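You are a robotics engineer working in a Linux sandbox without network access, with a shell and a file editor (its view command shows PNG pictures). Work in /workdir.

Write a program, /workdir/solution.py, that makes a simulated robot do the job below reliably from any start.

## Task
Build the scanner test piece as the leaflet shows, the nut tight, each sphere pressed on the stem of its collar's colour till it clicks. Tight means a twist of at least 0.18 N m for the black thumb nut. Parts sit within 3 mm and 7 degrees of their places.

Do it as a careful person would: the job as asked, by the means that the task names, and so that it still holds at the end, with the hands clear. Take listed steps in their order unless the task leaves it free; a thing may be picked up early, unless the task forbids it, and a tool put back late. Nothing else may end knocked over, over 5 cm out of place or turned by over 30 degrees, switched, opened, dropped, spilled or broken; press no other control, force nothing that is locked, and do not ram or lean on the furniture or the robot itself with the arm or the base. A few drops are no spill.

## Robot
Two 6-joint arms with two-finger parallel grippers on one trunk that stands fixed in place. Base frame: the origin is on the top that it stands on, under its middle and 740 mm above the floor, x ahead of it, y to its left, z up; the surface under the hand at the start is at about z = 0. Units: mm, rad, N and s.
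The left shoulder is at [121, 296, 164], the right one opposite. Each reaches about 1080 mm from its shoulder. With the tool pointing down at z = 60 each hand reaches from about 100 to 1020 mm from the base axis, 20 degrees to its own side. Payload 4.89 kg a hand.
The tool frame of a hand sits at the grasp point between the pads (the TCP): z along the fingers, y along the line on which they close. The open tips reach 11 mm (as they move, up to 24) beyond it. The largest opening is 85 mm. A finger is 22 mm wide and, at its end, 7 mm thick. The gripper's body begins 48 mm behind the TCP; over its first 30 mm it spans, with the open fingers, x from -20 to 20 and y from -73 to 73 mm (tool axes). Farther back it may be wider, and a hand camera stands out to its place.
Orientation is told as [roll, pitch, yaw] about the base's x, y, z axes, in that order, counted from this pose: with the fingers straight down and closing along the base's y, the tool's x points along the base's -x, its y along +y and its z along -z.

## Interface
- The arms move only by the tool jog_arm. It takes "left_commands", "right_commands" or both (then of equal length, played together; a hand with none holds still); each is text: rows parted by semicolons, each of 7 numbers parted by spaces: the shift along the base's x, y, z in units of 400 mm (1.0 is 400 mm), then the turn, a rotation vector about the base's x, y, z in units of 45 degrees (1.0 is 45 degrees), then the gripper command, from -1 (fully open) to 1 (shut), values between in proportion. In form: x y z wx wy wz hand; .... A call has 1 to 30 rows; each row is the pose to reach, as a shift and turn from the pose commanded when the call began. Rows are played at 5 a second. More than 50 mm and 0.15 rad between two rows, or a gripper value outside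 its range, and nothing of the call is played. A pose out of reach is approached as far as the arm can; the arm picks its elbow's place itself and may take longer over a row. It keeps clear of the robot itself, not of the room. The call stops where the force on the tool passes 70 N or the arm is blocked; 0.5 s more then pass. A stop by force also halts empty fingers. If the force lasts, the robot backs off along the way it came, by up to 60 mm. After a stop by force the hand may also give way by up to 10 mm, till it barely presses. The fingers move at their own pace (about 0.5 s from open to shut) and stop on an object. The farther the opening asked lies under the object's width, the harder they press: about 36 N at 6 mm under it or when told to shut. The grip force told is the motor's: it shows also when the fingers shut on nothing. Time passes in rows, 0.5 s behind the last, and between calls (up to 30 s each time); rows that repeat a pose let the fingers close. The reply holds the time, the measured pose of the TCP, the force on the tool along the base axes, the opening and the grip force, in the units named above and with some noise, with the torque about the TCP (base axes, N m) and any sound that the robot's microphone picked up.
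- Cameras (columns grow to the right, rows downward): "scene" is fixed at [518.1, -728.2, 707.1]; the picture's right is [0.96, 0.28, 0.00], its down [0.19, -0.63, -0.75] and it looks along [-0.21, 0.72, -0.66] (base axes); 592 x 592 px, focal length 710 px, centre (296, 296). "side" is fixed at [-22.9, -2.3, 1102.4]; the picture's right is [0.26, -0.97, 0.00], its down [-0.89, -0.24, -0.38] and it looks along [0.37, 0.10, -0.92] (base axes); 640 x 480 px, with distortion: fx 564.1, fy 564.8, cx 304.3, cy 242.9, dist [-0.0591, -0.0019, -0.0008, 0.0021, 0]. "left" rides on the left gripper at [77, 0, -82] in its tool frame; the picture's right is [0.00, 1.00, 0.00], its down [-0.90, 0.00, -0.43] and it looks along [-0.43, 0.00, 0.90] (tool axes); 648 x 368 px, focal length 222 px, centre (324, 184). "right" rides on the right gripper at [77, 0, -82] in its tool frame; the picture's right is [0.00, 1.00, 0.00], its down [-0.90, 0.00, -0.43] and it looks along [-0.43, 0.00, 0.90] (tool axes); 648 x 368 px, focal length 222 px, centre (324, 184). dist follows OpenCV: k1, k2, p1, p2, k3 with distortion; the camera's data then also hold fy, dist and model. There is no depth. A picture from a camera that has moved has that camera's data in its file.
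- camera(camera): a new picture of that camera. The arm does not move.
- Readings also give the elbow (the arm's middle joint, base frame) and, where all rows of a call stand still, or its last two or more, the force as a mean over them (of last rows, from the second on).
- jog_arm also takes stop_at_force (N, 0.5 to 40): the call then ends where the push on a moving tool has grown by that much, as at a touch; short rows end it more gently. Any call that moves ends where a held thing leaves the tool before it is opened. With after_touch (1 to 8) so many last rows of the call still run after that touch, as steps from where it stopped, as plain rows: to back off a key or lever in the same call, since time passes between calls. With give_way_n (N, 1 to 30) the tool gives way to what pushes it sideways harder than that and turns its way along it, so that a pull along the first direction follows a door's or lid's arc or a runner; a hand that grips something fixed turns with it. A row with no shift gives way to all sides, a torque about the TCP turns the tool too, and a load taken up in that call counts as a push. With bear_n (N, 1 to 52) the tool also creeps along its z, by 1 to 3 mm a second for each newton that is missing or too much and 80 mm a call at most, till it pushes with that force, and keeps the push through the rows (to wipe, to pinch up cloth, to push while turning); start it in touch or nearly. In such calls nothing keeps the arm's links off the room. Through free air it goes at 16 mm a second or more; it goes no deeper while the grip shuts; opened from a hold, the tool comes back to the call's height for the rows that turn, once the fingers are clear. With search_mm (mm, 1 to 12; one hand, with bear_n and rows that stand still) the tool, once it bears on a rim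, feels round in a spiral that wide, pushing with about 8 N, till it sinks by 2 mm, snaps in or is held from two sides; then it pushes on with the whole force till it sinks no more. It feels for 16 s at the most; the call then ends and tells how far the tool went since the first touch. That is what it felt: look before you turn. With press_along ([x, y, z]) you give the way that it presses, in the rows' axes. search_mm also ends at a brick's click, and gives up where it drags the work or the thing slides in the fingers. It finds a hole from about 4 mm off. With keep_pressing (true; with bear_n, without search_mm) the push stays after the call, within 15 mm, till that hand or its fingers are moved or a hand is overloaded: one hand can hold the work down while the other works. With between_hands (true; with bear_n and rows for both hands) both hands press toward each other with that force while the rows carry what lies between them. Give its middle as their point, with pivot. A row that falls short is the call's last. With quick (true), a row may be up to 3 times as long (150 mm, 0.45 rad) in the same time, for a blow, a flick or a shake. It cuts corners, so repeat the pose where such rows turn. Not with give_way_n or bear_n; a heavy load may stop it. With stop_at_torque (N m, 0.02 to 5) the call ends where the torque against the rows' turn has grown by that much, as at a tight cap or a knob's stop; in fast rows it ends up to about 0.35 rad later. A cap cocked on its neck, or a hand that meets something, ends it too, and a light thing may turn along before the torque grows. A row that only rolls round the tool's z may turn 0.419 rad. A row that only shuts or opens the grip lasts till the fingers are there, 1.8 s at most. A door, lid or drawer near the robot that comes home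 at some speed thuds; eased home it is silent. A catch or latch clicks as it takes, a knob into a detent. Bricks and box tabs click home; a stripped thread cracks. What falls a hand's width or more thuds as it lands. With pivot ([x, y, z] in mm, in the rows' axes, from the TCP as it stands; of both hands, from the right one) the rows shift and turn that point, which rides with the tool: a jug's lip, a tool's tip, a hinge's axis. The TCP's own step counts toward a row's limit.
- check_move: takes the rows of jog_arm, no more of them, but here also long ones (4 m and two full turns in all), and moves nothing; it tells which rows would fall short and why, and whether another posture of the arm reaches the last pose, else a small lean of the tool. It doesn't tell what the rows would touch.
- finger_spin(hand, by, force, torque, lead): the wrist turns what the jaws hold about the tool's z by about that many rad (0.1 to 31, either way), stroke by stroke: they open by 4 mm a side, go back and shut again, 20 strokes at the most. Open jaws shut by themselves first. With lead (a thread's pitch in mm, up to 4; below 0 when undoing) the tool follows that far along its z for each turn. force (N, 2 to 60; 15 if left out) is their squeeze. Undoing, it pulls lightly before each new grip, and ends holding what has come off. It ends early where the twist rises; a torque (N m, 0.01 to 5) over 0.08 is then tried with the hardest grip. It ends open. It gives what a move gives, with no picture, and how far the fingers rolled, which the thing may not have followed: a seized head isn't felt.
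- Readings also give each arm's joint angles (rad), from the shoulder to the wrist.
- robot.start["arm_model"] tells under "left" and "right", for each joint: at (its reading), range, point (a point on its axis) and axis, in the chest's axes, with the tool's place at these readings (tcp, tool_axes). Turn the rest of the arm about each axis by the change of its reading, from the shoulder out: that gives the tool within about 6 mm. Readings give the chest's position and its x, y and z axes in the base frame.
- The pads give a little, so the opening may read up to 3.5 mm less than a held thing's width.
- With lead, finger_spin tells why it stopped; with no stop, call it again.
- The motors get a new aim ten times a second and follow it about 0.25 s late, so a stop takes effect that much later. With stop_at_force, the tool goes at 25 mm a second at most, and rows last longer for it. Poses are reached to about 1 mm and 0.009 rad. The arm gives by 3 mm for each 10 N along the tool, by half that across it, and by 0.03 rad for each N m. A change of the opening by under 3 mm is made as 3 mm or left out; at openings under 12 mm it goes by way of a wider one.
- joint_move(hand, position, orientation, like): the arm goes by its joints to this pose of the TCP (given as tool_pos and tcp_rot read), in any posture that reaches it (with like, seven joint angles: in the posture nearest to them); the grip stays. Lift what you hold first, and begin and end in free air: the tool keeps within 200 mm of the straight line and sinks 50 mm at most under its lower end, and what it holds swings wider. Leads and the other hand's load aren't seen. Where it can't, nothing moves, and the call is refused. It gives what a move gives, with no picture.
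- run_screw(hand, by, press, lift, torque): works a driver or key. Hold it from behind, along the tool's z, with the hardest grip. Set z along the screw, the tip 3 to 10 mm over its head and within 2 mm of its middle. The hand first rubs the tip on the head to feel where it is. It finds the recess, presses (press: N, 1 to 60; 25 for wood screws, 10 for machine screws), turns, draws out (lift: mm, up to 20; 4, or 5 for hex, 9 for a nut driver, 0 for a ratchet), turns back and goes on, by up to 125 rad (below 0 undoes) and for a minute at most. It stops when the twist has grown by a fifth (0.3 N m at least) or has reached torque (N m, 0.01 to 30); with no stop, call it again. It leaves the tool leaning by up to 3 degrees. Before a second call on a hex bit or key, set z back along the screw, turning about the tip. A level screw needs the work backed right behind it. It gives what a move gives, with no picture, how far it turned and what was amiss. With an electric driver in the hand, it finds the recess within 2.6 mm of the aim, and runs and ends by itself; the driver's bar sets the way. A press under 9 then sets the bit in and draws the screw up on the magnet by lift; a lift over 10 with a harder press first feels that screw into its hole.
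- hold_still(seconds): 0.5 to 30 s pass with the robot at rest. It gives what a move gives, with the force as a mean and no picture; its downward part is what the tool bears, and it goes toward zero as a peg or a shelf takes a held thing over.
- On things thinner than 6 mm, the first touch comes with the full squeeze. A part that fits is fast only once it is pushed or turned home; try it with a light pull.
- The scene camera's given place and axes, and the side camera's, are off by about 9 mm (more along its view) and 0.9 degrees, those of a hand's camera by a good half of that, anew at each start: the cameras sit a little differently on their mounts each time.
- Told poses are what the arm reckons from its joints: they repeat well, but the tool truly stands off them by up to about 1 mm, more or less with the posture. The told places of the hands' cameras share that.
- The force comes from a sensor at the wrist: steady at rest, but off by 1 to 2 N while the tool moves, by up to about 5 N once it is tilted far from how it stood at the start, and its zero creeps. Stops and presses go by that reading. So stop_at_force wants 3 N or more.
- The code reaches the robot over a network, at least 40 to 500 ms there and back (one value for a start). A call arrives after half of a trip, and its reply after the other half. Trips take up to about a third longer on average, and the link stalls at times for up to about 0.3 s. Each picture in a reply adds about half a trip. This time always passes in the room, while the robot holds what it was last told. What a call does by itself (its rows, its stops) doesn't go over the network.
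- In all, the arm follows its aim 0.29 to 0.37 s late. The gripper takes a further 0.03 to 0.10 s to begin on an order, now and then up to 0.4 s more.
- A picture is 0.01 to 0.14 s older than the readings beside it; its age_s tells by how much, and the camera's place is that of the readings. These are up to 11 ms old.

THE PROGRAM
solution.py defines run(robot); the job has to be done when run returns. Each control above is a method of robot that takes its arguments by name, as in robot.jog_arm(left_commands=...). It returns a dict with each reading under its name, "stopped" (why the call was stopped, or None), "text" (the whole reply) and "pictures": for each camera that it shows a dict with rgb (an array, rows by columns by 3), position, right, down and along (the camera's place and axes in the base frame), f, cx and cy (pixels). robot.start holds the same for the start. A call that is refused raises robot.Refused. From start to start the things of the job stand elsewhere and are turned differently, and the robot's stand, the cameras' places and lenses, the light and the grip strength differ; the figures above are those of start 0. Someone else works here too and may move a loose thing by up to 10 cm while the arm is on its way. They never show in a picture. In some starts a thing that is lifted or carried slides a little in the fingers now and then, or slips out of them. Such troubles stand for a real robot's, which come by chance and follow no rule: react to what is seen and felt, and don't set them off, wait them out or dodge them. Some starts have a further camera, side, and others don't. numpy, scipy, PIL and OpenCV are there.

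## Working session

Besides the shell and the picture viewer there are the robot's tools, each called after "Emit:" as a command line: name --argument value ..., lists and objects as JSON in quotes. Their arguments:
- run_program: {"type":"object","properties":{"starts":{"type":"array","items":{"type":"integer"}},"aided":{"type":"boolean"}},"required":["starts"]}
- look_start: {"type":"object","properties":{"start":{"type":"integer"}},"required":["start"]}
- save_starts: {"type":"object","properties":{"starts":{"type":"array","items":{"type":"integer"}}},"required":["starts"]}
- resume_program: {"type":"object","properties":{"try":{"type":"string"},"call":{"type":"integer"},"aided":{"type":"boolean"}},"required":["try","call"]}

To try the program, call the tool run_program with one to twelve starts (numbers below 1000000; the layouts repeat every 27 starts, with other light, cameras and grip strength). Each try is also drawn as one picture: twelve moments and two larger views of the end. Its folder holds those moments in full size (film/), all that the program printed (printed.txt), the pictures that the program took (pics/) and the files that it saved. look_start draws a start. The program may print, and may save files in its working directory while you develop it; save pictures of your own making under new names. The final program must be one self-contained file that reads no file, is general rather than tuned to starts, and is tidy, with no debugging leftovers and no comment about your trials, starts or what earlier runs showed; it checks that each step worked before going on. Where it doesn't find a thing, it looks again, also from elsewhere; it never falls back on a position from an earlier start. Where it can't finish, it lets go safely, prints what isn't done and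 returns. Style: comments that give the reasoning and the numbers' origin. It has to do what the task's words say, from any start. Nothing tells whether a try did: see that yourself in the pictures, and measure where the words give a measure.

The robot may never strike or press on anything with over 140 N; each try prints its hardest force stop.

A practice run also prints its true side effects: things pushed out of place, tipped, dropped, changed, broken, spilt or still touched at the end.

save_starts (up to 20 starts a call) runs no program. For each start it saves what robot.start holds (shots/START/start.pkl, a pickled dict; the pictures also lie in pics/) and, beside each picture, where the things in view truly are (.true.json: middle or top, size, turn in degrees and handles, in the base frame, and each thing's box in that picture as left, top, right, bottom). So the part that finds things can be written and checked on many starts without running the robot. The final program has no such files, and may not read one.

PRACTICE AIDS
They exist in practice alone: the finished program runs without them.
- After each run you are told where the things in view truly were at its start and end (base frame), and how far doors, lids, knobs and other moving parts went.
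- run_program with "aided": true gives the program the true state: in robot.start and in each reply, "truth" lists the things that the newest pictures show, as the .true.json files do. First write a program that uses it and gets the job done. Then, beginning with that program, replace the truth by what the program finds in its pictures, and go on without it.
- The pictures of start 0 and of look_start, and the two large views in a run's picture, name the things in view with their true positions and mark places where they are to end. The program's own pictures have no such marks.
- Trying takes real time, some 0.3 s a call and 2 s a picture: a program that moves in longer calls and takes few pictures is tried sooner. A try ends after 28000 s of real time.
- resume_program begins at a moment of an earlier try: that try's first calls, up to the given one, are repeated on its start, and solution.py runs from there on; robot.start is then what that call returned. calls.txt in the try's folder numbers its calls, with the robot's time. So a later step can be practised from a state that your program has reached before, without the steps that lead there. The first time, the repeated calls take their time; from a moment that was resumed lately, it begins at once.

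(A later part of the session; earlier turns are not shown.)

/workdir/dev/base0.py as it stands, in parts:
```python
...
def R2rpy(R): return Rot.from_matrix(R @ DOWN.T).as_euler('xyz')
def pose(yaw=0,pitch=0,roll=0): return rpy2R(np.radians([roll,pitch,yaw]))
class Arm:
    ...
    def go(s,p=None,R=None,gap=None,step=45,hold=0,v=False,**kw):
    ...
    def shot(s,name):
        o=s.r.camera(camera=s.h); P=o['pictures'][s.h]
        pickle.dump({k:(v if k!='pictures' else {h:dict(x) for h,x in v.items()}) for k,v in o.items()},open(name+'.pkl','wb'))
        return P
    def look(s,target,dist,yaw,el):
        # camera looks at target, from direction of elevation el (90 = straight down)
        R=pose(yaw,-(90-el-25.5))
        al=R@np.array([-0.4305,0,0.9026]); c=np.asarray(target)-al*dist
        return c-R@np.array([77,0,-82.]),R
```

Emit:
run_program --starts '[0]' --aided true

```text
start 0: the program ran to its end; ended at 13 s after 15 calls; force stops 0; side effects: none; picture: runs/003_start0/film.png
truly, at the start (base frame, mm): test piece base middle [286.0, 19.0, 35.0], turned 10.0 degrees; red stem middle [267.0, 398.0, 35.0], turned 37.0 degrees; yellow stem middle [449.0, 377.0, 44.0], turned -91.0 degrees; green stem middle [447.0, 215.0, 53.0], turned -91.0 degrees; blue stem middle [448.0, 323.0, 62.0], turned -91.0 degrees; large step plate middle [240.0, -266.0, 13.0], turned -6.0 degrees; medium step plate middle [438.0, -141.0, 13.0], turned 161.0 degrees; small step plate middle [268.0, -359.0, 11.0], turned -35.0 degrees; gauge cone middle [216.0, -196.0, 27.0], turned -38.0 degrees; red collar sphere middle [397.0, 288.0, 20.0], turned -129.0 degrees; yellow collar sphere middle [319.0, 316.0, 22.0], turned 143.0 degrees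; green collar sphere middle [293.0, 190.0, 24.0], turned -57.0 degrees; blue collar sphere middle [358.0, 216.0, 32.0], turned -161.0 degrees; black thumb nut middle [398.0, -252.0, 17.0], turned 105.0 degrees; test piece leaflet middle [623.0, -72.0, 133.0], turned -94.0 degrees; sphere parts board middle [363.0, 297.0, 12.0], turned -91.0 degrees
truly, at the end (base frame, mm): test piece base middle [286.0, 19.0, 35.0], turned 10.0 degrees; red stem middle [267.0, 398.0, 35.0], turned 37.0 degrees; yellow stem middle [449.0, 377.0, 44.0], turned -91.0 degrees; green stem middle [447.0, 215.0, 53.0], turned -91.0 degrees; blue stem middle [448.0, 323.0, 62.0], turned -91.0 degrees; large step plate middle [240.0, -266.0, 13.0], turned -6.0 degrees; medium step plate middle [438.0, -141.0, 13.0], turned 161.0 degrees; small step plate middle [268.0, -359.0, 11.0], turned -35.0 degrees; gauge cone middle [216.0, -196.0, 27.0], turned -38.0 degrees; red collar sphere middle [397.0, 288.0, 20.0], turned -129.0 degrees; yellow collar sphere middle [319.0, 316.0, 22.0], turned 143.0 degrees; green collar sphere middle [293.0, 190.0, 24.0], turned -57.0 degrees; blue collar sphere middle [358.0, 216.0, 32.0], turned -161.0 degrees; black thumb nut middle [398.0, -252.0, 17.0], turned 105.0 degrees; test piece leaflet middle [623.0, -72.0, 133.0], turned -94.0 degrees; gauge parts board middle [356.0, -243.0, 4.0], turned -94.0 degrees
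right t 1.5 to [400. -70. 330.] at [399.9 -70.1 330.1] [ 0.1 -0.2  0. ] F [ 1.   0.3 -1.3] gap 85.3 stop None [] 1.2s
time_s: 1.5
left_tool_pos: [597.8, 535.8, 247.5]
left_tcp_rot: [0.0, 0.002, 0.0]
left_contact_force: [0.1, -0.2, -0.1]
left_wrist_torque: [0.03, 0.01, -0.01]
left_finger_gap: 85.3
left_grip_force: 0.0
left_joint angles: [-0.459, 0.127, 0.0, 1.691, 1.815, 1.571, -0.457]
left_elbow: [110.7, 437.9, 586.0]
right_tool_pos: [399.9, -70.1, 330.1]
right_tcp_rot: [0.002, -0.003, 0.0]
right_contact_force: [1.0, 0.3, -1.3]
right_wrist_torque: [-0.04, 0.12, 0.0]
right_finger_gap: 85.3
right_grip_force: 0.1
right_joint angles: [0.522, -0.056, 0.0, 1.669, 1.618, 1.573, 0.522]
right_elbow: [36.1, -426.1, 588.1]
right joints allow a turn about the tool's z of: [2.443, -3.491]
chest position: [-0.1, -0.1, 163.9]
chest axes: [[1.0, -0.0001, 0.0], [0.0001, 1.0, 0.0], [0.0, 0.0, 1.0]]
taken ['stopped', 'text', 'taken', 'truth', 'pictures']
right t 3.5 to [621.4  31.4 258.6] at [621.3  31.  258.1] [ -0.1 -19.4  -4.1] F [-0.3 -0.3  0.3] gap 85.3 stop None [] 1.1s
right t 4.9 to [614.4 -68.6 258.6] at [614.2 -68.4 258.7] [  0.2 -19.6  -4.1] F [-0.6 -0.4 -0.2] gap 85.3 stop None [] 0.7s
right t 6.3 to [ 607.4 -168.6  258.6] at [ 607.1 -169.3  258.6] [  0.1 -19.6  -4.1] F [-0.1  0.2 -0.4] gap 85.3 stop None [] 1.0s
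right t 8.3 to [560.9  31.4 148.6] at [560.4  31.4 148.5] [ -0.2 -19.6  -4.1] F [-0.8 -1.   0.3] gap 85.3 stop None [] 1.4s
right t 9.7 to [553.9 -68.6 148.6] at [553.5 -69.2 148.5] [  0.2 -19.6  -4.1] F [0.4 0.  0.3] gap 85.3 stop None [] 0.7s
right t 11.1 to [ 546.9 -168.6  148.6] at [ 546.9 -168.9  148.9] [  0.2 -19.6  -4.1] F [-0.5  0.7 -0.1] gap 85.3 stop None [] 0.8s
right t 13.0 to [400. -70. 330.] at [400.  -70.3 330.1] [ 0.1 -0.2  0.1] F [ 0.2 -0.2 -0.2] gap 85.3 stop None [] 0.9s
```

```bash
cd /workdir; ls -R runs/003_start0; cat runs/003_start0/calls.txt; python3 - <<'E'
from PIL import Image
import pickle
W=Image.new('RGB',(648*3,368*2))
for i in range(6):
    d=pickle.load(open(f'/workdir/runs/003_start0/leaf{i}.pkl','rb'))
    W.paste(Image.fromarray(d['pictures']['right']['rgb']).rotate(180),((i%3)*648,(i//3)*368))
W.save('/workdir/v/leaf.png')
print(d.keys(), d['truth'][:2] if isinstance(d['truth'],list) else d['truth'])
E
```

```text
runs/003_start0:
calls.txt
film
film.png
leaf0.pkl
leaf1.pkl
leaf2.pkl
leaf3.pkl
leaf4.pkl
leaf5.pkl
pics
printed.txt
solution.py

runs/003_start0/film:
00_0s.png
01_0s.png
02_6s.png
03_6s.png
04_6s.png
05_6s.png
06_13s.png
07_13s.png
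08_13s.png
09_13s.png
10_13s.png
11_13s.png

runs/003_start0/pics:
000_left.json
000_left.png
000_right.json
000_right.png
000_scene.json
000_scene.png
000_side.json
000_side.png
002_right.json
002_right.png
004_right.json
004_right.png
006_right.json
006_right.png
009_right.json
009_right.png
011_right.json
011_right.png
013_right.json
013_right.png
015_right.json
015_right.png
1 1.5 s jog_arm
2 1.6 s camera
3 3.5 s jog_arm
4 3.5 s camera
5 4.9 s jog_arm
6 5.0 s camera
7 6.3 s jog_arm
8 6.3 s camera
9 8.3 s jog_arm
10 8.3 s camera
11 9.7 s jog_arm
12 9.7 s camera
13 11.1 s jog_arm
14 11.1 s camera
15 13.0 s jog_arm
dict_keys(['stopped', 'text', 'taken', 'truth', 'pictures']) [{'name': 'test piece base', 'centre': [286.0, 19.0, 35.0], 'size': [260.0, 160.0, 69.0], 'yaw': 10.0, 'tilt': 0, 'foot_top_z': [0.0, 69.0]}, {'name': 'red stem', 'centre': [267.0, 398.0, 35.0], 'size': [15.0, 15.0, 54.0], 'yaw': 37.0, 'tilt': 0, 'foot_top_z': [8.0, 62.0]}]
```

View /workdir/v/leaf.png

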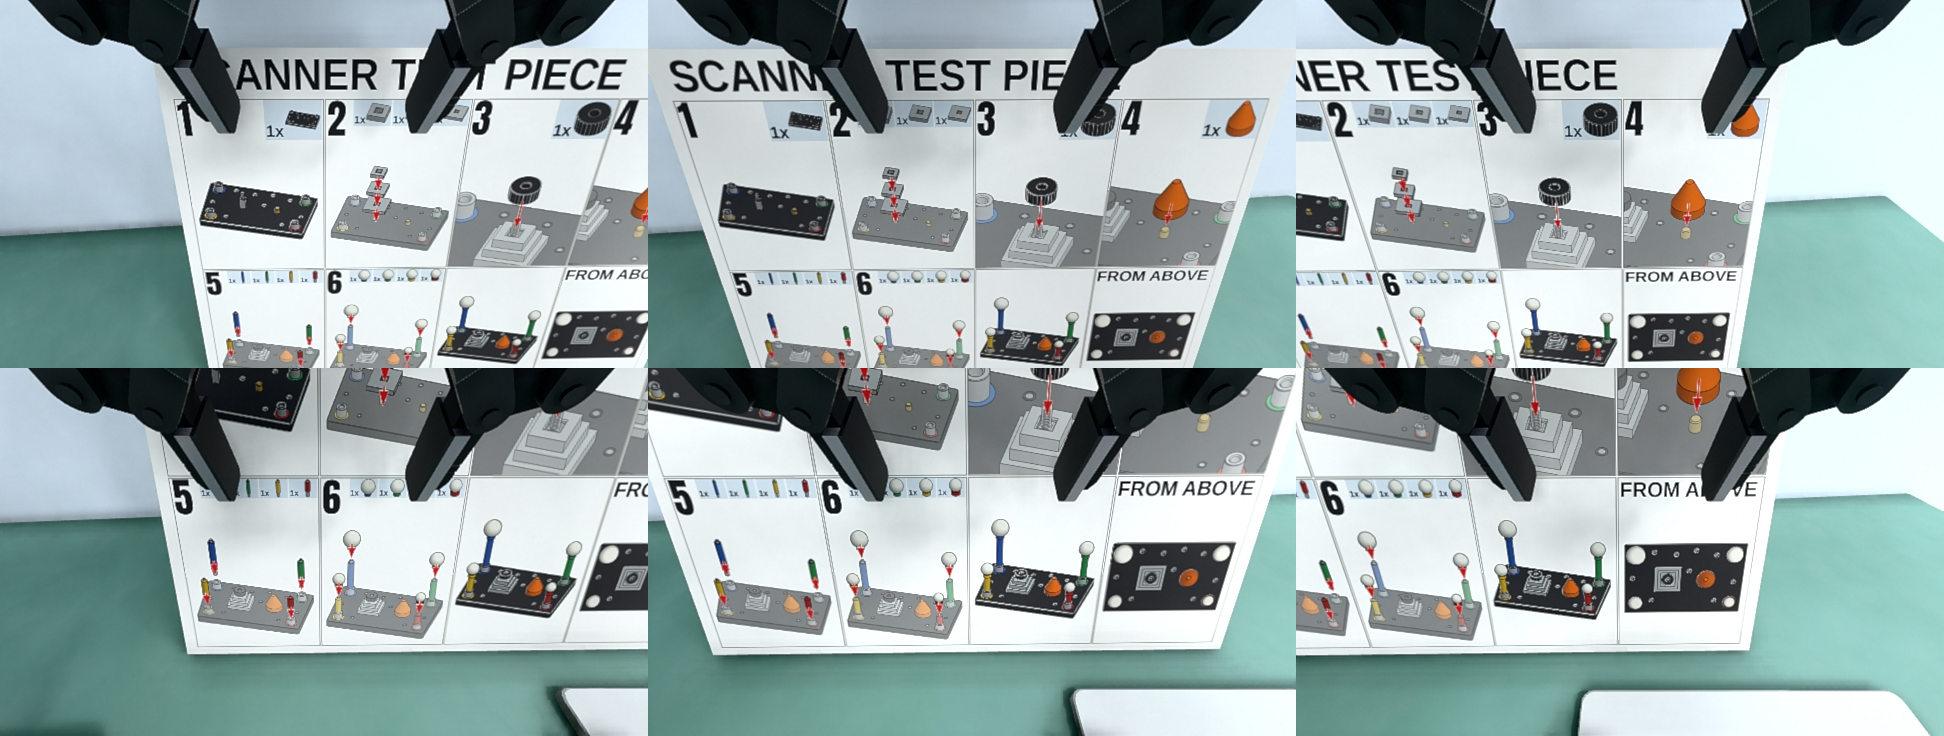

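```bash
cd /workdir; cat dev/base0.py > solution.py; cat >> solution.py <<'E'
def run(robot):
    R=Arm(robot,'right'); L=Arm(robot,'left')
    R.go([400,-70,330])
    k=0
    def v(A,t,d,yaw,el):
        nonlocal k
        p,Rm=A.look(t,d,yaw,el)
        up=A.cp.copy(); up[2]=max(up[2],p[2],150)
        A.go(up); A.go([p[0],p[1],up[2]],Rm); A.go(p,Rm,hold=1); A.shot(f'v{k:02d}'); k+=1
    v(R,[286,19,20],260,10,90)
    v(R,[286,19,20],230,100,90)
    v(R,[286,19,20],230,100,64)
    v(R,[246,12,50],140,100,64)
    v(R,[246,12,50],150,100,40)
    v(R,[326,26,30],140,100,50)
    v(R,[400,-20,30],140,100,50)
    v(R,[340,-250,10],330,0,90)
    v(R,[398,-252,15],130,0,64)
    v(R,[268,-359,10],130,0,64)
    v(R,[216,-196,25],140,90,55)
    v(R,[240,-266,15],130,0,64)
    R.go(R.cp+[0,0,150]); R.go([400,-300,300],pose())
    L.go([420,400,330])
    v(L,[360,300,10],360,0,90)
    v(L,[267,398,35],150,-90,50)
    v(L,[358,216,32],160,0,64)
    v(L,[319,316,22],140,-90,64)
    v(L,[293,190,24],140,-45,64)
    v(L,[448,300,60],220,0,50)
E

```

```text
(no output)
```

Emit:
run_program --starts '[0]'

```text
start 0: the program ran to its end; ended at 89 s after 76 calls; force stops 0; side effects: none; picture: runs/004_start0/film.png
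truly, at the start (base frame, mm): test piece base middle [286.0, 19.0, 35.0], turned 10.0 degrees; red stem middle [267.0, 398.0, 35.0], turned 37.0 degrees; yellow stem middle [449.0, 377.0, 44.0], turned -91.0 degrees; green stem middle [447.0, 215.0, 53.0], turned -91.0 degrees; blue stem middle [448.0, 323.0, 62.0], turned -91.0 degrees; large step plate middle [240.0, -266.0, 13.0], turned -6.0 degrees; medium step plate middle [438.0, -141.0, 13.0], turned 161.0 degrees; small step plate middle [268.0, -359.0, 11.0], turned -35.0 degrees; gauge cone middle [216.0, -196.0, 27.0], turned -38.0 degrees; red collar sphere middle [397.0, 288.0, 20.0], turned -129.0 degrees; yellow collar sphere middle [319.0, 316.0, 22.0], turned 143.0 degrees; green collar sphere middle [293.0, 190.0, 24.0], turned -57.0 degrees; blue collar sphere middle [358.0, 216.0, 32.0], turned -161.0 degrees; black thumb nut middle [398.0, -252.0, 17.0], turned 105.0 degrees; test piece leaflet middle [623.0, -72.0, 133.0], turned -94.0 degrees; sphere parts board middle [363.0, 297.0, 12.0], turned -91.0 degrees
truly, at the end (base frame, mm): test piece base middle [286.0, 19.0, 35.0], turned 10.0 degrees; red stem middle [267.0, 398.0, 35.0], turned 37.0 degrees; yellow stem middle [449.0, 377.0, 44.0], turned -91.0 degrees; green stem middle [447.0, 215.0, 53.0], turned -91.0 degrees; blue stem middle [448.0, 323.0, 62.0], turned -91.0 degrees; large step plate middle [240.0, -266.0, 13.0], turned -6.0 degrees; medium step plate middle [438.0, -141.0, 13.0], turned 161.0 degrees; small step plate middle [268.0, -359.0, 11.0], turned -35.0 degrees; gauge cone middle [216.0, -196.0, 27.0], turned -38.0 degrees; red collar sphere middle [397.0, 288.0, 20.0], turned -129.0 degrees; yellow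 collar sphere middle [319.0, 316.0, 22.0], turned 143.0 degrees; green collar sphere middle [293.0, 190.0, 24.0], turned -57.0 degrees; blue collar sphere middle [358.0, 216.0, 32.0], turned -161.0 degrees; black thumb nut middle [398.0, -252.0, 17.0], turned 105.0 degrees; sphere parts board middle [363.0, 297.0, 12.0], turned -91.0 degrees; gauge parts board middle [356.0, -243.0, 4.0], turned -94.0 degrees
.8] [-0.1 -0.7  0. ] F [ 0.   0.1 -0.9] gap 85.3 stop None [] 0.8s
right t 58.3 to [ 400. -300.  300.] at [ 400.4 -299.7  300. ] [-0.1  0.2  0. ] F [ 0.3  1.1 -0.9] gap 85.3 stop None [] 0.9s
left t 60.2 to [420. 400. 330.] at [419.8 400.2 329.6] [ 0.1 -0.1  0. ] F [0.  0.4 0.3] gap 85.3 stop None [] 0.7s
left t 61.0 to [420. 400. 330.] at [420.  400.2 329.5] [0.  0.1 0. ] F [0.1 0.3 0.4] gap 85.3 stop None [] 0.4s
left t 62.5 to [394.2 300.  330. ] at [394.  299.3 330.4] [ 0.6 25.2  0.1] F [-1.7  2.1  0.4] gap 85.3 stop None [] 0.7s
left t 63.8 to [394.2 300.  262.8] at [393.9 300.1 262.7] [-0.2 25.5 -0.2] F [-1.3  1.9  0.7] gap 85.3 stop None [] 0.8s
left t 64.8 to [394.2 300.  262.8] at [393.9 300.1 262.7] [-0.2 25.5 -0.2] F [-1.2  1.8  0.7] gap 85.3 stop None [] 0.5s
left t 68.1 to [267.  399.3 262.8] at [267.6 398.6 262.9] [  0.1 -14.5 -90. ] F [-0.2 -0.3  0.1] gap 85.3 stop None [] 1.5s
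left t 69.2 to [267.  399.3  89.8] at [267.1 399.4 213.7] [ -0.1 -14.5 -89.9] F [-0.4 -0.2  0. ] gap 85.3 stop None [] 0.7s
left t 70.3 to [267.  399.3 150. ] at [266.7 399.1 274.7] [  0.  -14.3 -89.9] F [-0.2  0.2 -0.5] gap 85.3 stop None [] 0.6s
left t 73.5 to [365.6 216.  150. ] at [365.5 216.  274.8] [ 0.2 -0.5  0.1] F [-0.2  0.4  0.1] gap 85.3 stop None [] 1.4s
left t 74.8 to [365.6 216.   94.5] at [365.2 215.7 218.4] [ 0.2 -0.5  0.1] F [ 0.   0.  -0.1] gap 85.3 stop None [] 0.7s
left t 76.0 to [365.6 216.  150. ] at [365.6 216.2 274.5] [ 0.1 -0.6  0.1] F [0.1 0.6 0.3] gap 85.3 stop None [] 0.7s
left t 79.1 to [319.  299.7 150. ] at [319.1 300.1 273.8] [  0.   -0.6 -90.1] F [-0.2  0.6  0. ] gap 85.3 stop None [] 1.5s
left t 80.4 to [319.  299.7  66.5] at [318.7 299.5 191.3] [ -0.1  -0.6 -89.9] F [0.  0.7 0.1] gap 85.3 stop None [] 0.8s
left t 81.5 to [319.  299.7 150. ] at [319.1 299.7 274.4] [  0.1  -0.5 -89.9] F [ 0.1  0.2 -0.1] gap 85.3 stop None [] 0.5s
left t 83.4 to [304.6 178.4 150. ] at [304.1 178.1 274.6] [ -0.1  -0.3 -45. ] F [-0.2  0.5  0.2] gap 85.3 stop None [] 0.8s
left t 84.7 to [304.6 178.4  68.5] at [304.7 179.  193.1] [ -0.2  -0.4 -45.1] F [-0.5  0.5  0.7] gap 85.3 stop None [] 0.6s
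left t 86.1 to [304.6 178.4 168.4] at [304.6 178.4 292.9] [ -0.2  -0.5 -45.1] F [-0.5  0.4 -0.3] gap 85.3 stop None [] 0.9s
left t 88.0 to [401.7 300.  168.4] at [401.9 300.6 293. ] [ -0.1 -14.6   0.2] F [ 1.2 -0.2  0.3] gap 85.3 stop None [] 1.3s
left t 89.1 to [401.7 300.  168.4] at [401.6 300.3 292.9] [  0.1 -14.6   0. ] F [1.1 0.  0.3] gap 85.3 stop None [] 0.6s
```

```bash
cd /workdir; cat > dev/mont.py <<'E'
import sys,pickle,glob
from PIL import Image
def mont(files,out,cols=2,scale=1.5,crop=None):
    ims=[]
    for f in files:
        if f.endswith('.pkl'):
            d=pickle.load(open(f,'rb')); im=Image.fromarray(list(d['pictures'].values())[0]['rgb'])
        else: im=Image.open(f).convert('RGB')
        if crop: im=im.crop(crop)
        ims.append(im.resize((int(im.width*scale),int(im.height*scale)),Image.LANCZOS))
    w=max(i.width for i in ims);h=max(i.height for i in ims)
    W=Image.new('RGB',(w*cols,h*((len(ims)+cols-1)//cols)))
    for i,im in enumerate(ims): W.paste(im,((i%cols)*w,(i//cols)*h))
    W.save(out)
if __name__=='__main__':
    out,cols,scale,crop=sys.argv[1:5]
    mont(sys.argv[5:],out,int(cols),float(scale),None if crop=='-' else tuple(map(int,crop.split(','))))
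E
python3 dev/mont.py v/a.png 2 2 124,0,524,300 runs/004_start0/v0[0-5].pkl; grep right runs/004_start0/printed.txt | awk '{print}' | cut -c1-120 | sed -n '2~3p' | head -0;  cut -c1-110 runs/004_start0/printed.txt | sed -n '4~3p' | head -13
```

```text
right t 5.5 to [319.7  24.9 172.8] at [319.4  25.2 173. ] [-0.1 25.6 10.1] F [ 1.6  0.9 -0.4] gap 85.3 stop No
right t 10.7 to [280.1  52.7 142.8] at [280.2  52.1 142.3] [  0.3  25.7 100. ] F [ 0.7  1.4 -2.1] gap 85.3 sto
right t 14.3 to [290.   -3.8 145.4] at [289.5  -3.7 145.9] [-0.3 -0.5 99.9] F [-0.3  0.5 -0.8] gap 85.3 stop N
right t 17.6 to [243.2  28.1  94.5] at [243.1  27.9  94.5] [-0.2 -0.5 99.9] F [ 0.   0.5 -0.4] gap 85.3 stop N
right t 21.4 to [247.9   1.3 103.7] at [247.8   0.8 104. ] [ -0.1 -24.5  99.9] F [ 0.4 -0.9  0.6] gap 85.3 sto
right t 25.1 to [325.1  31.   77.1] at [324.9  31.   77.2] [ -0.1 -14.6 100. ] F [ 0.8 -0.7  0.5] gap 85.3 sto
right t 28.6 to [399.1 -15.   77.1] at [398.8 -15.5  76.8] [ -0.1 -14.5 100. ] F [ 0.3 -0.4  0.1] gap 85.3 sto
right t 34.8 to [ 374.2 -250.   232.8] at [ 374.2 -250.1  232.9] [ 0.  25.5  0.1] F [ 1.4  1.4 -0.6] gap 85.3 
right t 39.2 to [ 418.7 -252.    50.5] at [ 418.  -252.3   50.7] [ 0.  -0.6  0.2] F [ 0.5  0.4 -0.3] gap 85.3 
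right t 43.6 to [ 288.7 -359.    45.5] at [ 288.1 -359.    45.5] [ 0.  -0.6  0.2] F [-0.1 -0.2  0.1] gap 85.3 
right t 49.3 to [ 216.  -186.8   71.5] at [ 215.6 -186.6   71.8] [ 0.  -9.6 90.1] F [ 0.6 -0.5  0.6] gap 85.3 
right t 55.2 to [ 260.7 -266.    50.5] at [ 260.6 -266.1   50.5] [-0.1 -0.5  0. ] F [ 0.4 -0.4 -0.5] gap 85.3 
left t 60.2 to [420. 400. 330.] at [419.8 400.2 329.6] [ 0.1 -0.1  0. ] F [0.  0.4 0.3] gap 85.3 stop None [] 
```

View /workdir/v/a.png

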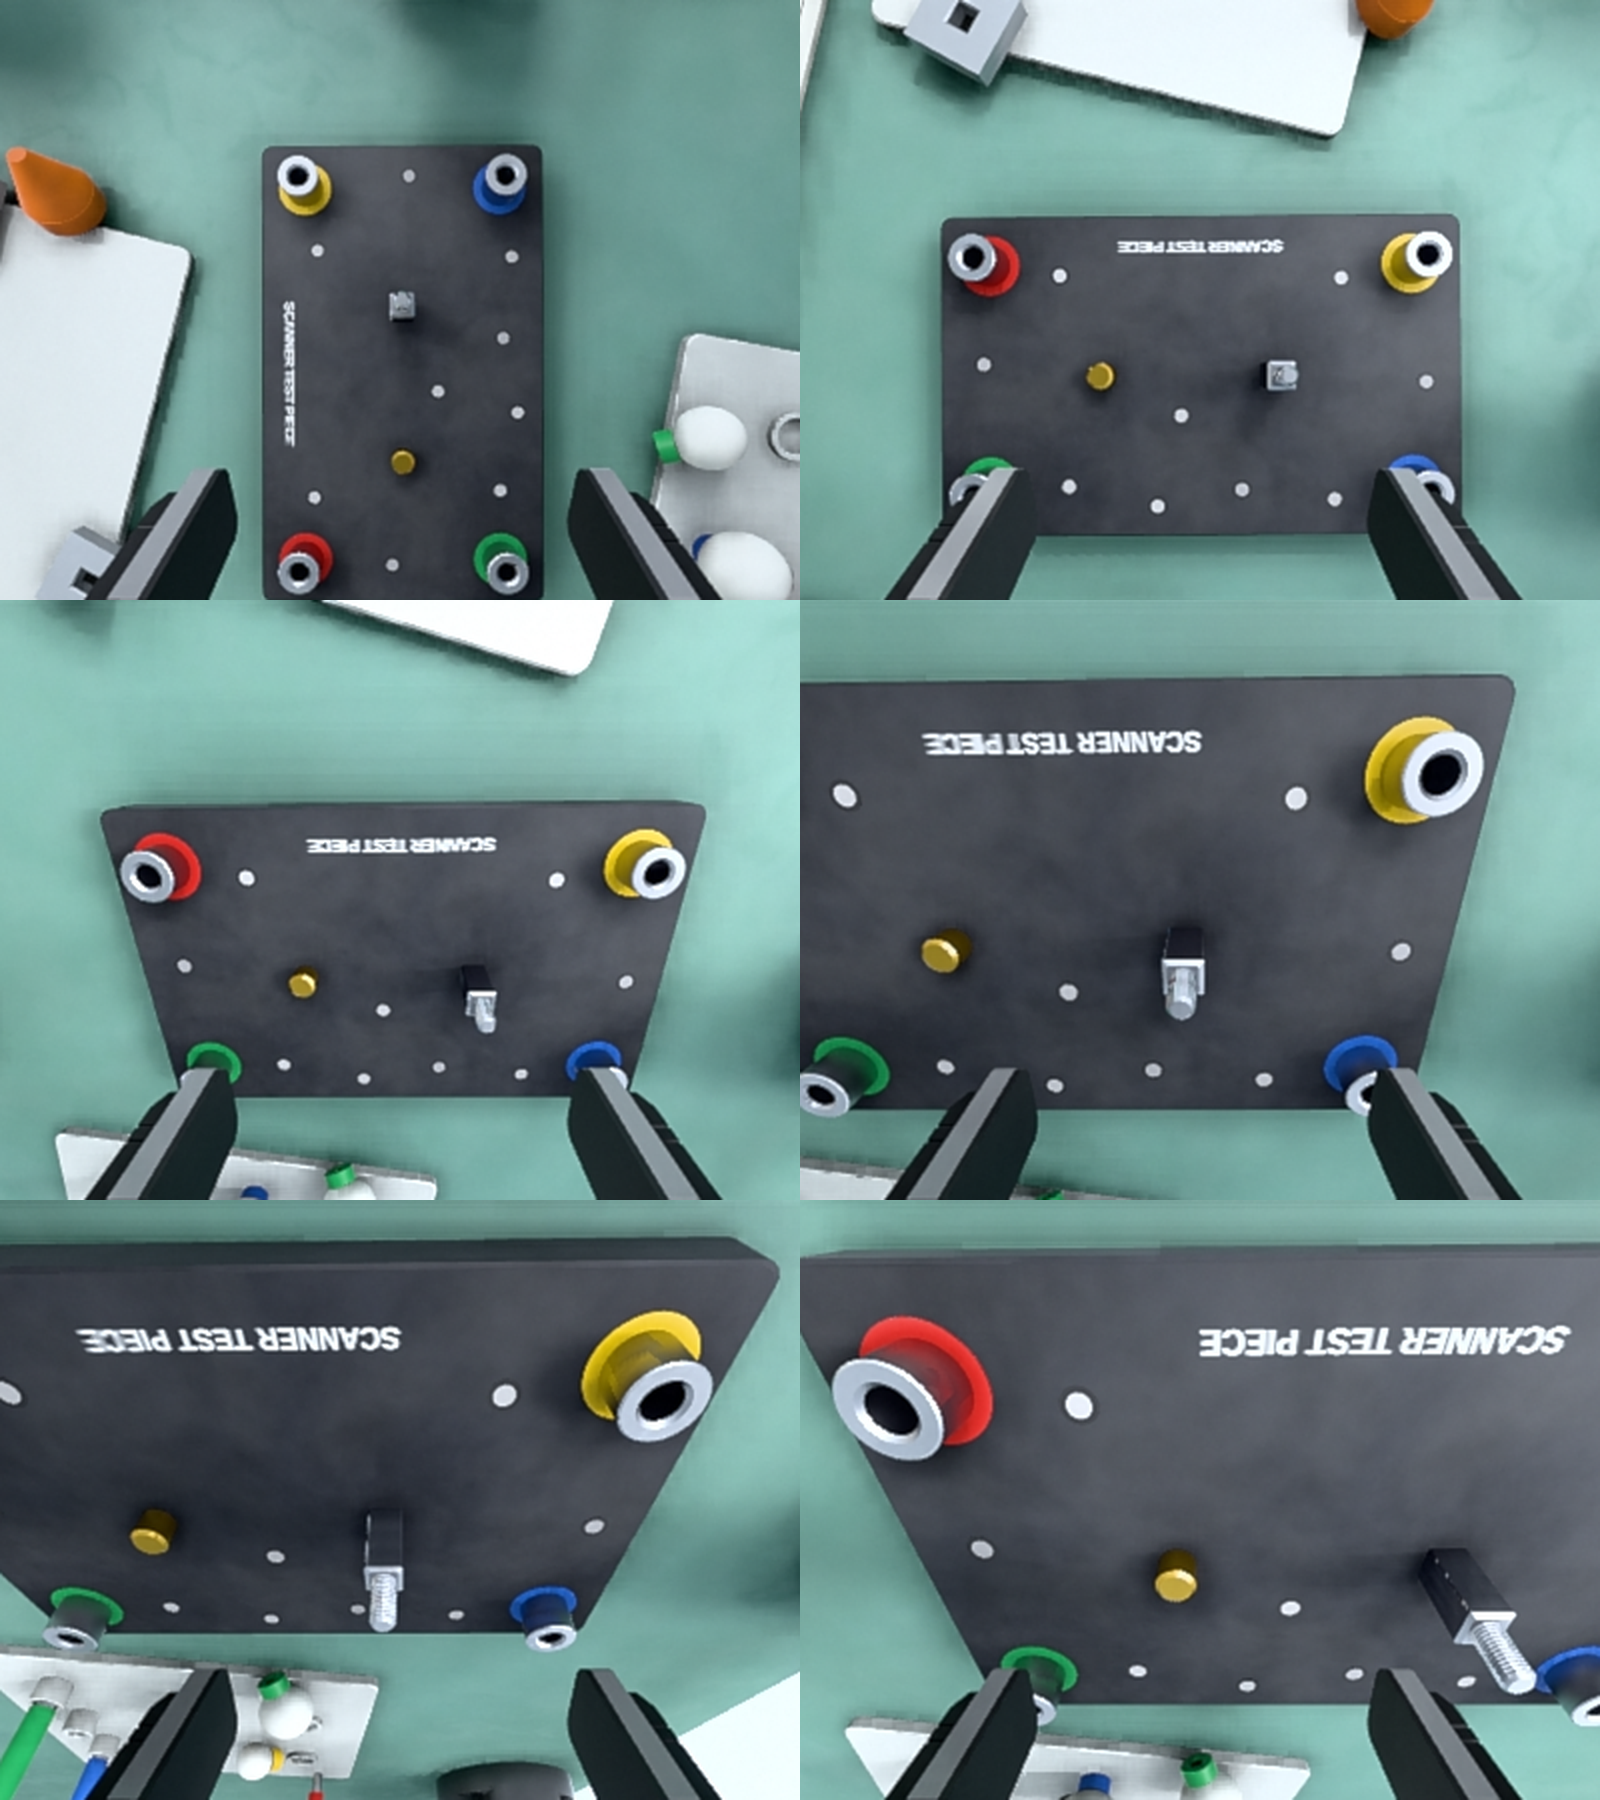

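```bash
cd /workdir; python3 dev/mont.py v/a.png 3 2.5 224,90,424,280 runs/004_start0/v0[89].pkl runs/004_start0/v1[01].pkl runs/004_start0/v1[34].pkl;  python3 dev/mont.py v/b.png 2 1.4 - runs/004_start0/v07.pkl runs/004_start0/v12.pkl runs/004_start0/v1[57].pkl
```

```text
(no output)
```

View /workdir/v/a.png

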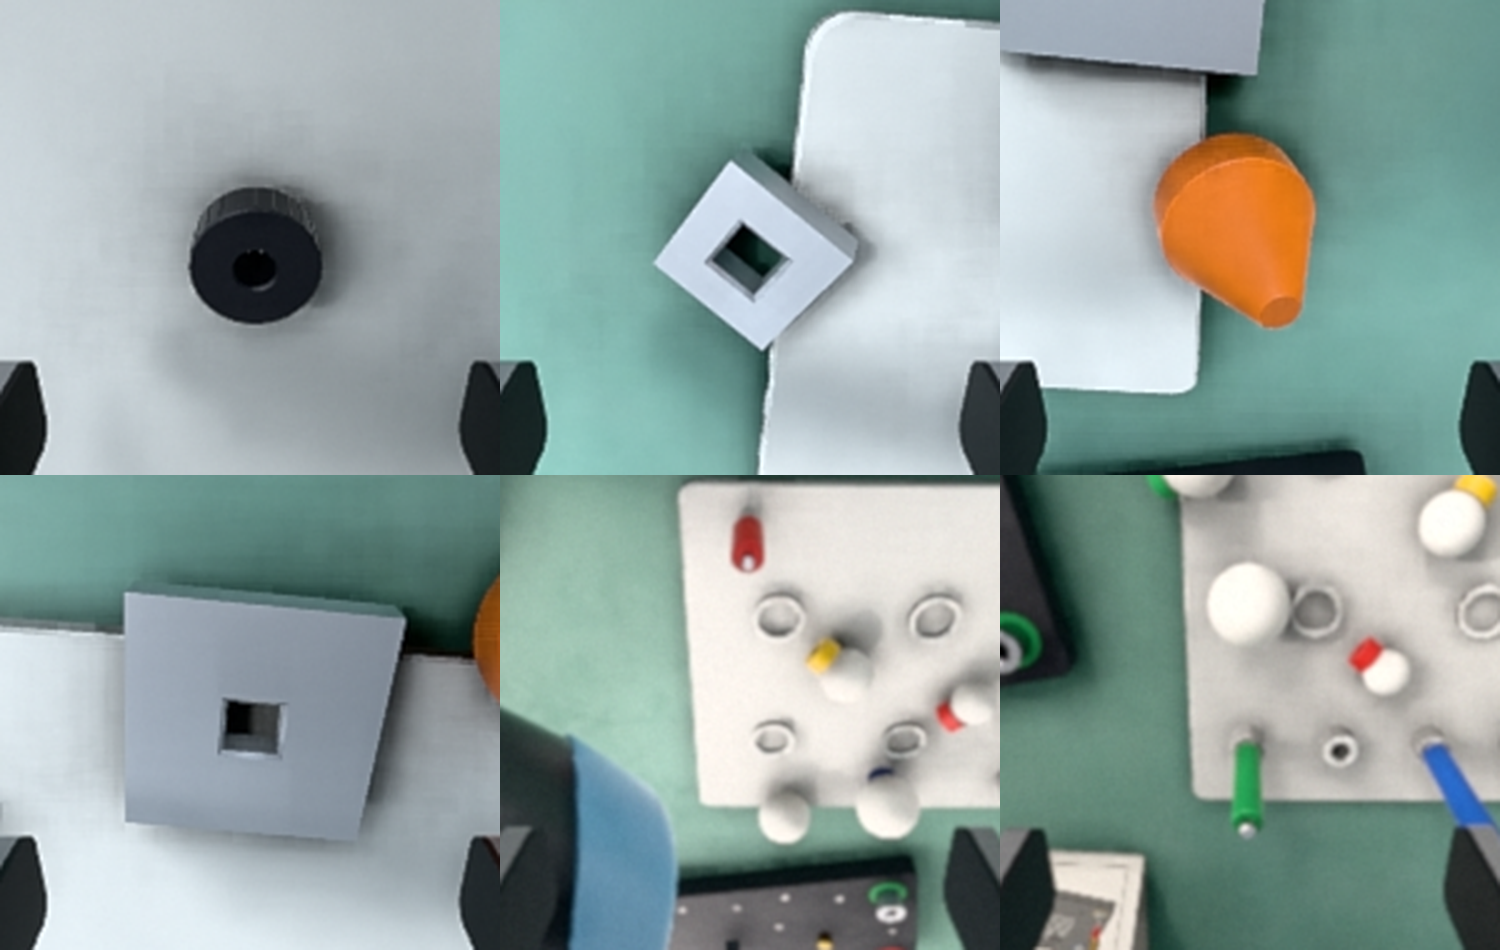

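View /workdir/v/b.png

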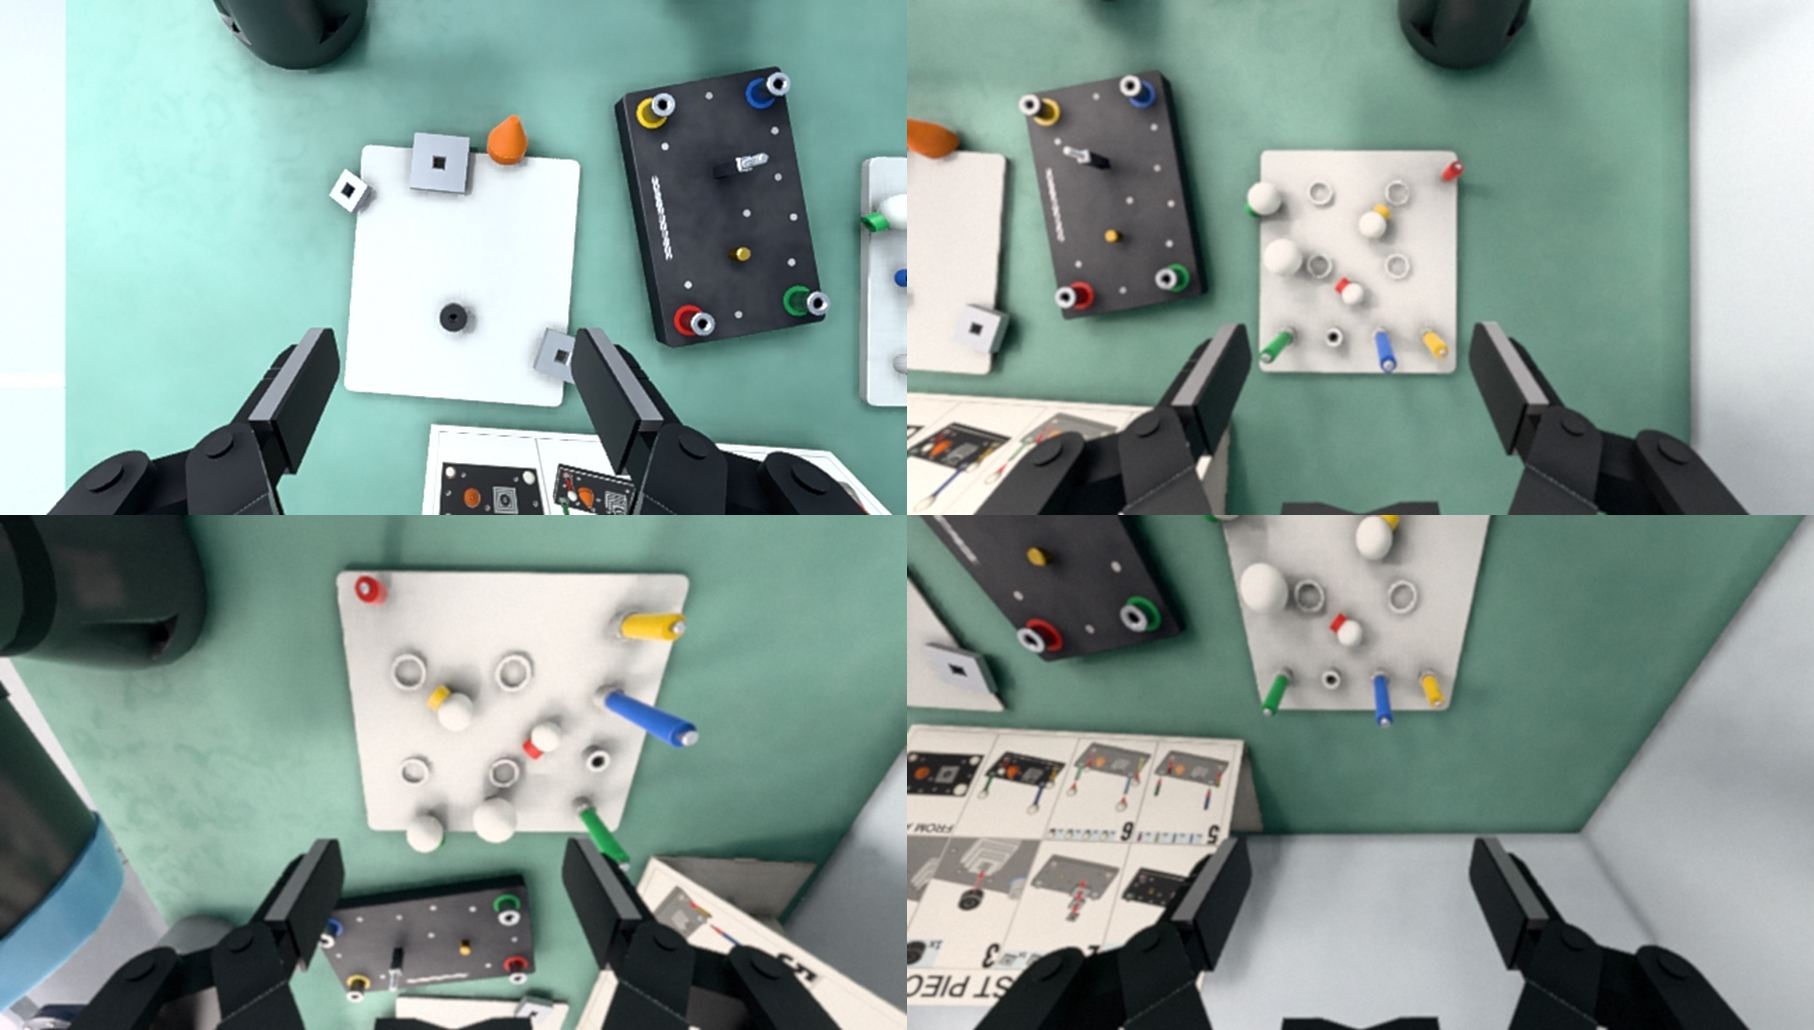

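```bash
cd /workdir; cat > dev/ba0.py <<'E'
import pickle,numpy as np,cv2
from scipy.optimize import least_squares
from scipy.spatial.transform import Rotation as Rot
V=[]
for i in range(8):
    P=pickle.load(open(f'/workdir/runs/004_start0/v{i:02d}.pkl','rb'))['pictures']['right']
    V.append(P)
def cam(P,x):
    R=np.c_[P['right'],P['down'],P['along']]; u,_,vt=np.linalg.svd(R); R=u@vt
    return P['position']+R@x[:3], R@Rot.from_rotvec(x[3:6]).as_matrix(), P['f']*(1+x[6])
def proj(P,x,X):
    c,R,f=cam(P,x); q=(np.atleast_2d(X)-c)@R
    return q[:,:2]/q[:,2:]*f+[P['cx']+x[7],P['cy']+x[8]]
def back(P,x,uv,z):
    c,R,f=cam(P,x); d=np.c_[(np.atleast_2d(uv)-[P['cx']+x[7],P['cy']+x[8]])/f,np.ones(len(np.atleast_2d(uv)))]@R.T
    return c+d*((z-c[2])/d[:,2:])
def cent(P,uv,r):
    g=P['rgb'].astype(float).mean(2)
    for it in range(4):
        u,v=np.round(uv).astype(int)
        if not(r<u<648-r-1 and r<v<368-r-1): return None
        w=g[v-r:v+r+1,u-r:u+r+1]; b=np.median(np.r_[w[0],w[-1],w[:,0],w[:,-1]])
        if w.max()-b<50: return None
        w=np.clip(w-b-0.2*(w.max()-b),0,0.6*(w.max()-b)); yy,xx=np.mgrid[-r:r+1,-r:r+1]
        uv=np.array([u+(w*xx).sum()/w.sum(),v+(w*yy).sum()/w.sum()])
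    return uv if w[[0,-1]].sum()+w[:,[0,-1]].sum()==0 else None
d0=np.array([(408,176),(317,250),(511,257),(503,338),(437,391),(517,412),(500,490),(314,497),(392,564)])/2+[124,0]
x=np.zeros(9); X=back(V[0],x,d0,18.)
for rad in (10,9,8):
    obs=[]
    for i,P in enumerate(V):
        for j,uv in enumerate(proj(P,x,X)):
            c=cent(P,uv,rad if i not in(0,7) else 6)
            if c is not None: obs.append((i,j,c))
    def res(p):
        Xs=np.c_[p[9:27].reshape(9,2),np.full(9,p[27])]
        return np.concatenate([proj(V[i],p[:9],Xs[j])[0]-c for i,j,c in obs])
    s=least_squares(res,np.r_[x,X[:,:2].ravel(),X[0,2]],loss='soft_l1',f_scale=0.3,x_scale='jac')
    x=s.x[:9]; X=np.c_[s.x[9:27].reshape(9,2),np.full(9,s.x[27])]
    r=res(s.x).reshape(-1,2)
    print(len(obs),np.round(x,4),X[0,2],np.sqrt((r**2).mean()))
for i in range(8): 
    m=[k for k,o in enumerate(obs) if o[0]==i]; print(i,len(m),np.round(r[m].mean(0),2),np.round(r[m].std(0),2))
def tob(X,c=(286,19),yaw=10):
    return (X-[c[0],c[1],0])@Rot.from_euler('z',yaw,degrees=True).as_matrix()
print(np.round(tob(X),2))
pickle.dump((x,X),open('/workdir/dev/ba0.pkl','wb'))
E
python3 dev/ba0.py
cat dev/base0.py > solution.py; cat >> solution.py <<'E'
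def run(robot):
    R=Arm(robot,'right'); L=Arm(robot,'left')
    R.go([400,-300,330]); L.go([420,400,330])
    def chk(A,pts):
        rows=[np.r_[(np.array(p)-A.cp)/400,Rot.from_matrix(Rm@A.cR.T).as_rotvec()/(np.pi/4),-1] for p,Rm in pts]
        t=time.time()
        o=robot.check_move(**{A.h+'_commands':';'.join(' '.join('%.5f'%x for x in r) for r in rows)})
        print(A.h,pts[-1][0],np.round(np.degrees(R2rpy(pts[-1][1]))),{k:v for k,v in o.items() if k not in('text','pictures')},'%.1f'%(time.time()-t)); print('   ',o['text'])
    chk(L,[([267,399,260],pose(-90,-14.5)),([267,399,90],pose(-90,-14.5))])
    chk(L,[([267,399,260],pose(0,0)),([267,399,30],pose(0,0))])
    chk(L,[([400,420,30],pose(0,0))]+[([x,420,30],pose(0,0)) for x in range(380,100,-20)])
    chk(L,[([400,420,30],pose(180,0))]+[([x,420,30],pose(180,0)) for x in range(380,100,-20)])
    chk(L,[([400,420,30],pose(0,30))]+[([x,420,30],pose(0,30)) for x in range(380,100,-20)])
    chk(L,[([400,420,30],pose(0,45))]+[([x,420,30],pose(0,45)) for x in range(380,100,-20)])
    chk(R,[([400,-420,30],pose(0,0))]+[([x,-420,30],pose(0,0)) for x in range(380,100,-20)])
    chk(R,[([400,-420,30],pose(0,45))]+[([x,-420,30],pose(0,45)) for x in range(380,100,-20)])
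    chk(R,[([300,0,100],pose(0,0)),([200,200,100],pose(0,0)),([66,287,100],pose(0,0)),([66,287,15],pose(0,0))])
    chk(L,[([300,0,100],pose(0,0)),([250,-200,100],pose(0,0)),([193,-380,100],pose(0,0))])
E

```

```text
61 [ 5.4960e-01 -2.9009e+00  4.7254e+00 -8.0000e-04 -4.4000e-03  2.0000e-04
 -1.2000e-03  1.2520e-01 -4.5840e-01] 23.328660257524135 0.11266767930699284
65 [ 5.3640e-01 -2.8980e+00  4.7448e+00 -7.0000e-04 -4.5000e-03  2.0000e-04
 -1.3000e-03  7.9200e-02 -4.8590e-01] 23.32339298232097 0.11219761090462299
65 [ 6.2950e-01 -2.9619e+00  4.5221e+00 -1.0000e-04 -4.2000e-03  2.0000e-04
 -1.0000e-04  2.4640e-01 -6.6230e-01] 23.295978725571786 0.10538760029440233
0 9 [0.01 0.05] [0.03 0.04]
1 9 [-0.12  0.11] [0.07 0.04]
2 9 [ 0.03 -0.02] [0.04 0.04]
3 9 [-0.01 -0.18] [0.1  0.05]
4 7 [0.15 0.05] [0.09 0.05]
5 8 [-0.11  0.02] [0.12 0.06]
6 5 [0.14 0.04] [0.03 0.04]
7 9 [-0.02 -0.05] [0.04 0.03]
[[-111.82    3.21   23.3 ]
 [ -69.53  -48.62   23.3 ]
 [ -65.97   61.51   23.3 ]
 [ -19.94   56.73   23.3 ]
 [  10.23   19.83   23.3 ]
 [  22.09   64.93   23.3 ]
 [  66.17   55.07   23.3 ]
 [  70.53  -50.04   23.3 ]
 [ 108.42   -5.8    23.3 ]]
```

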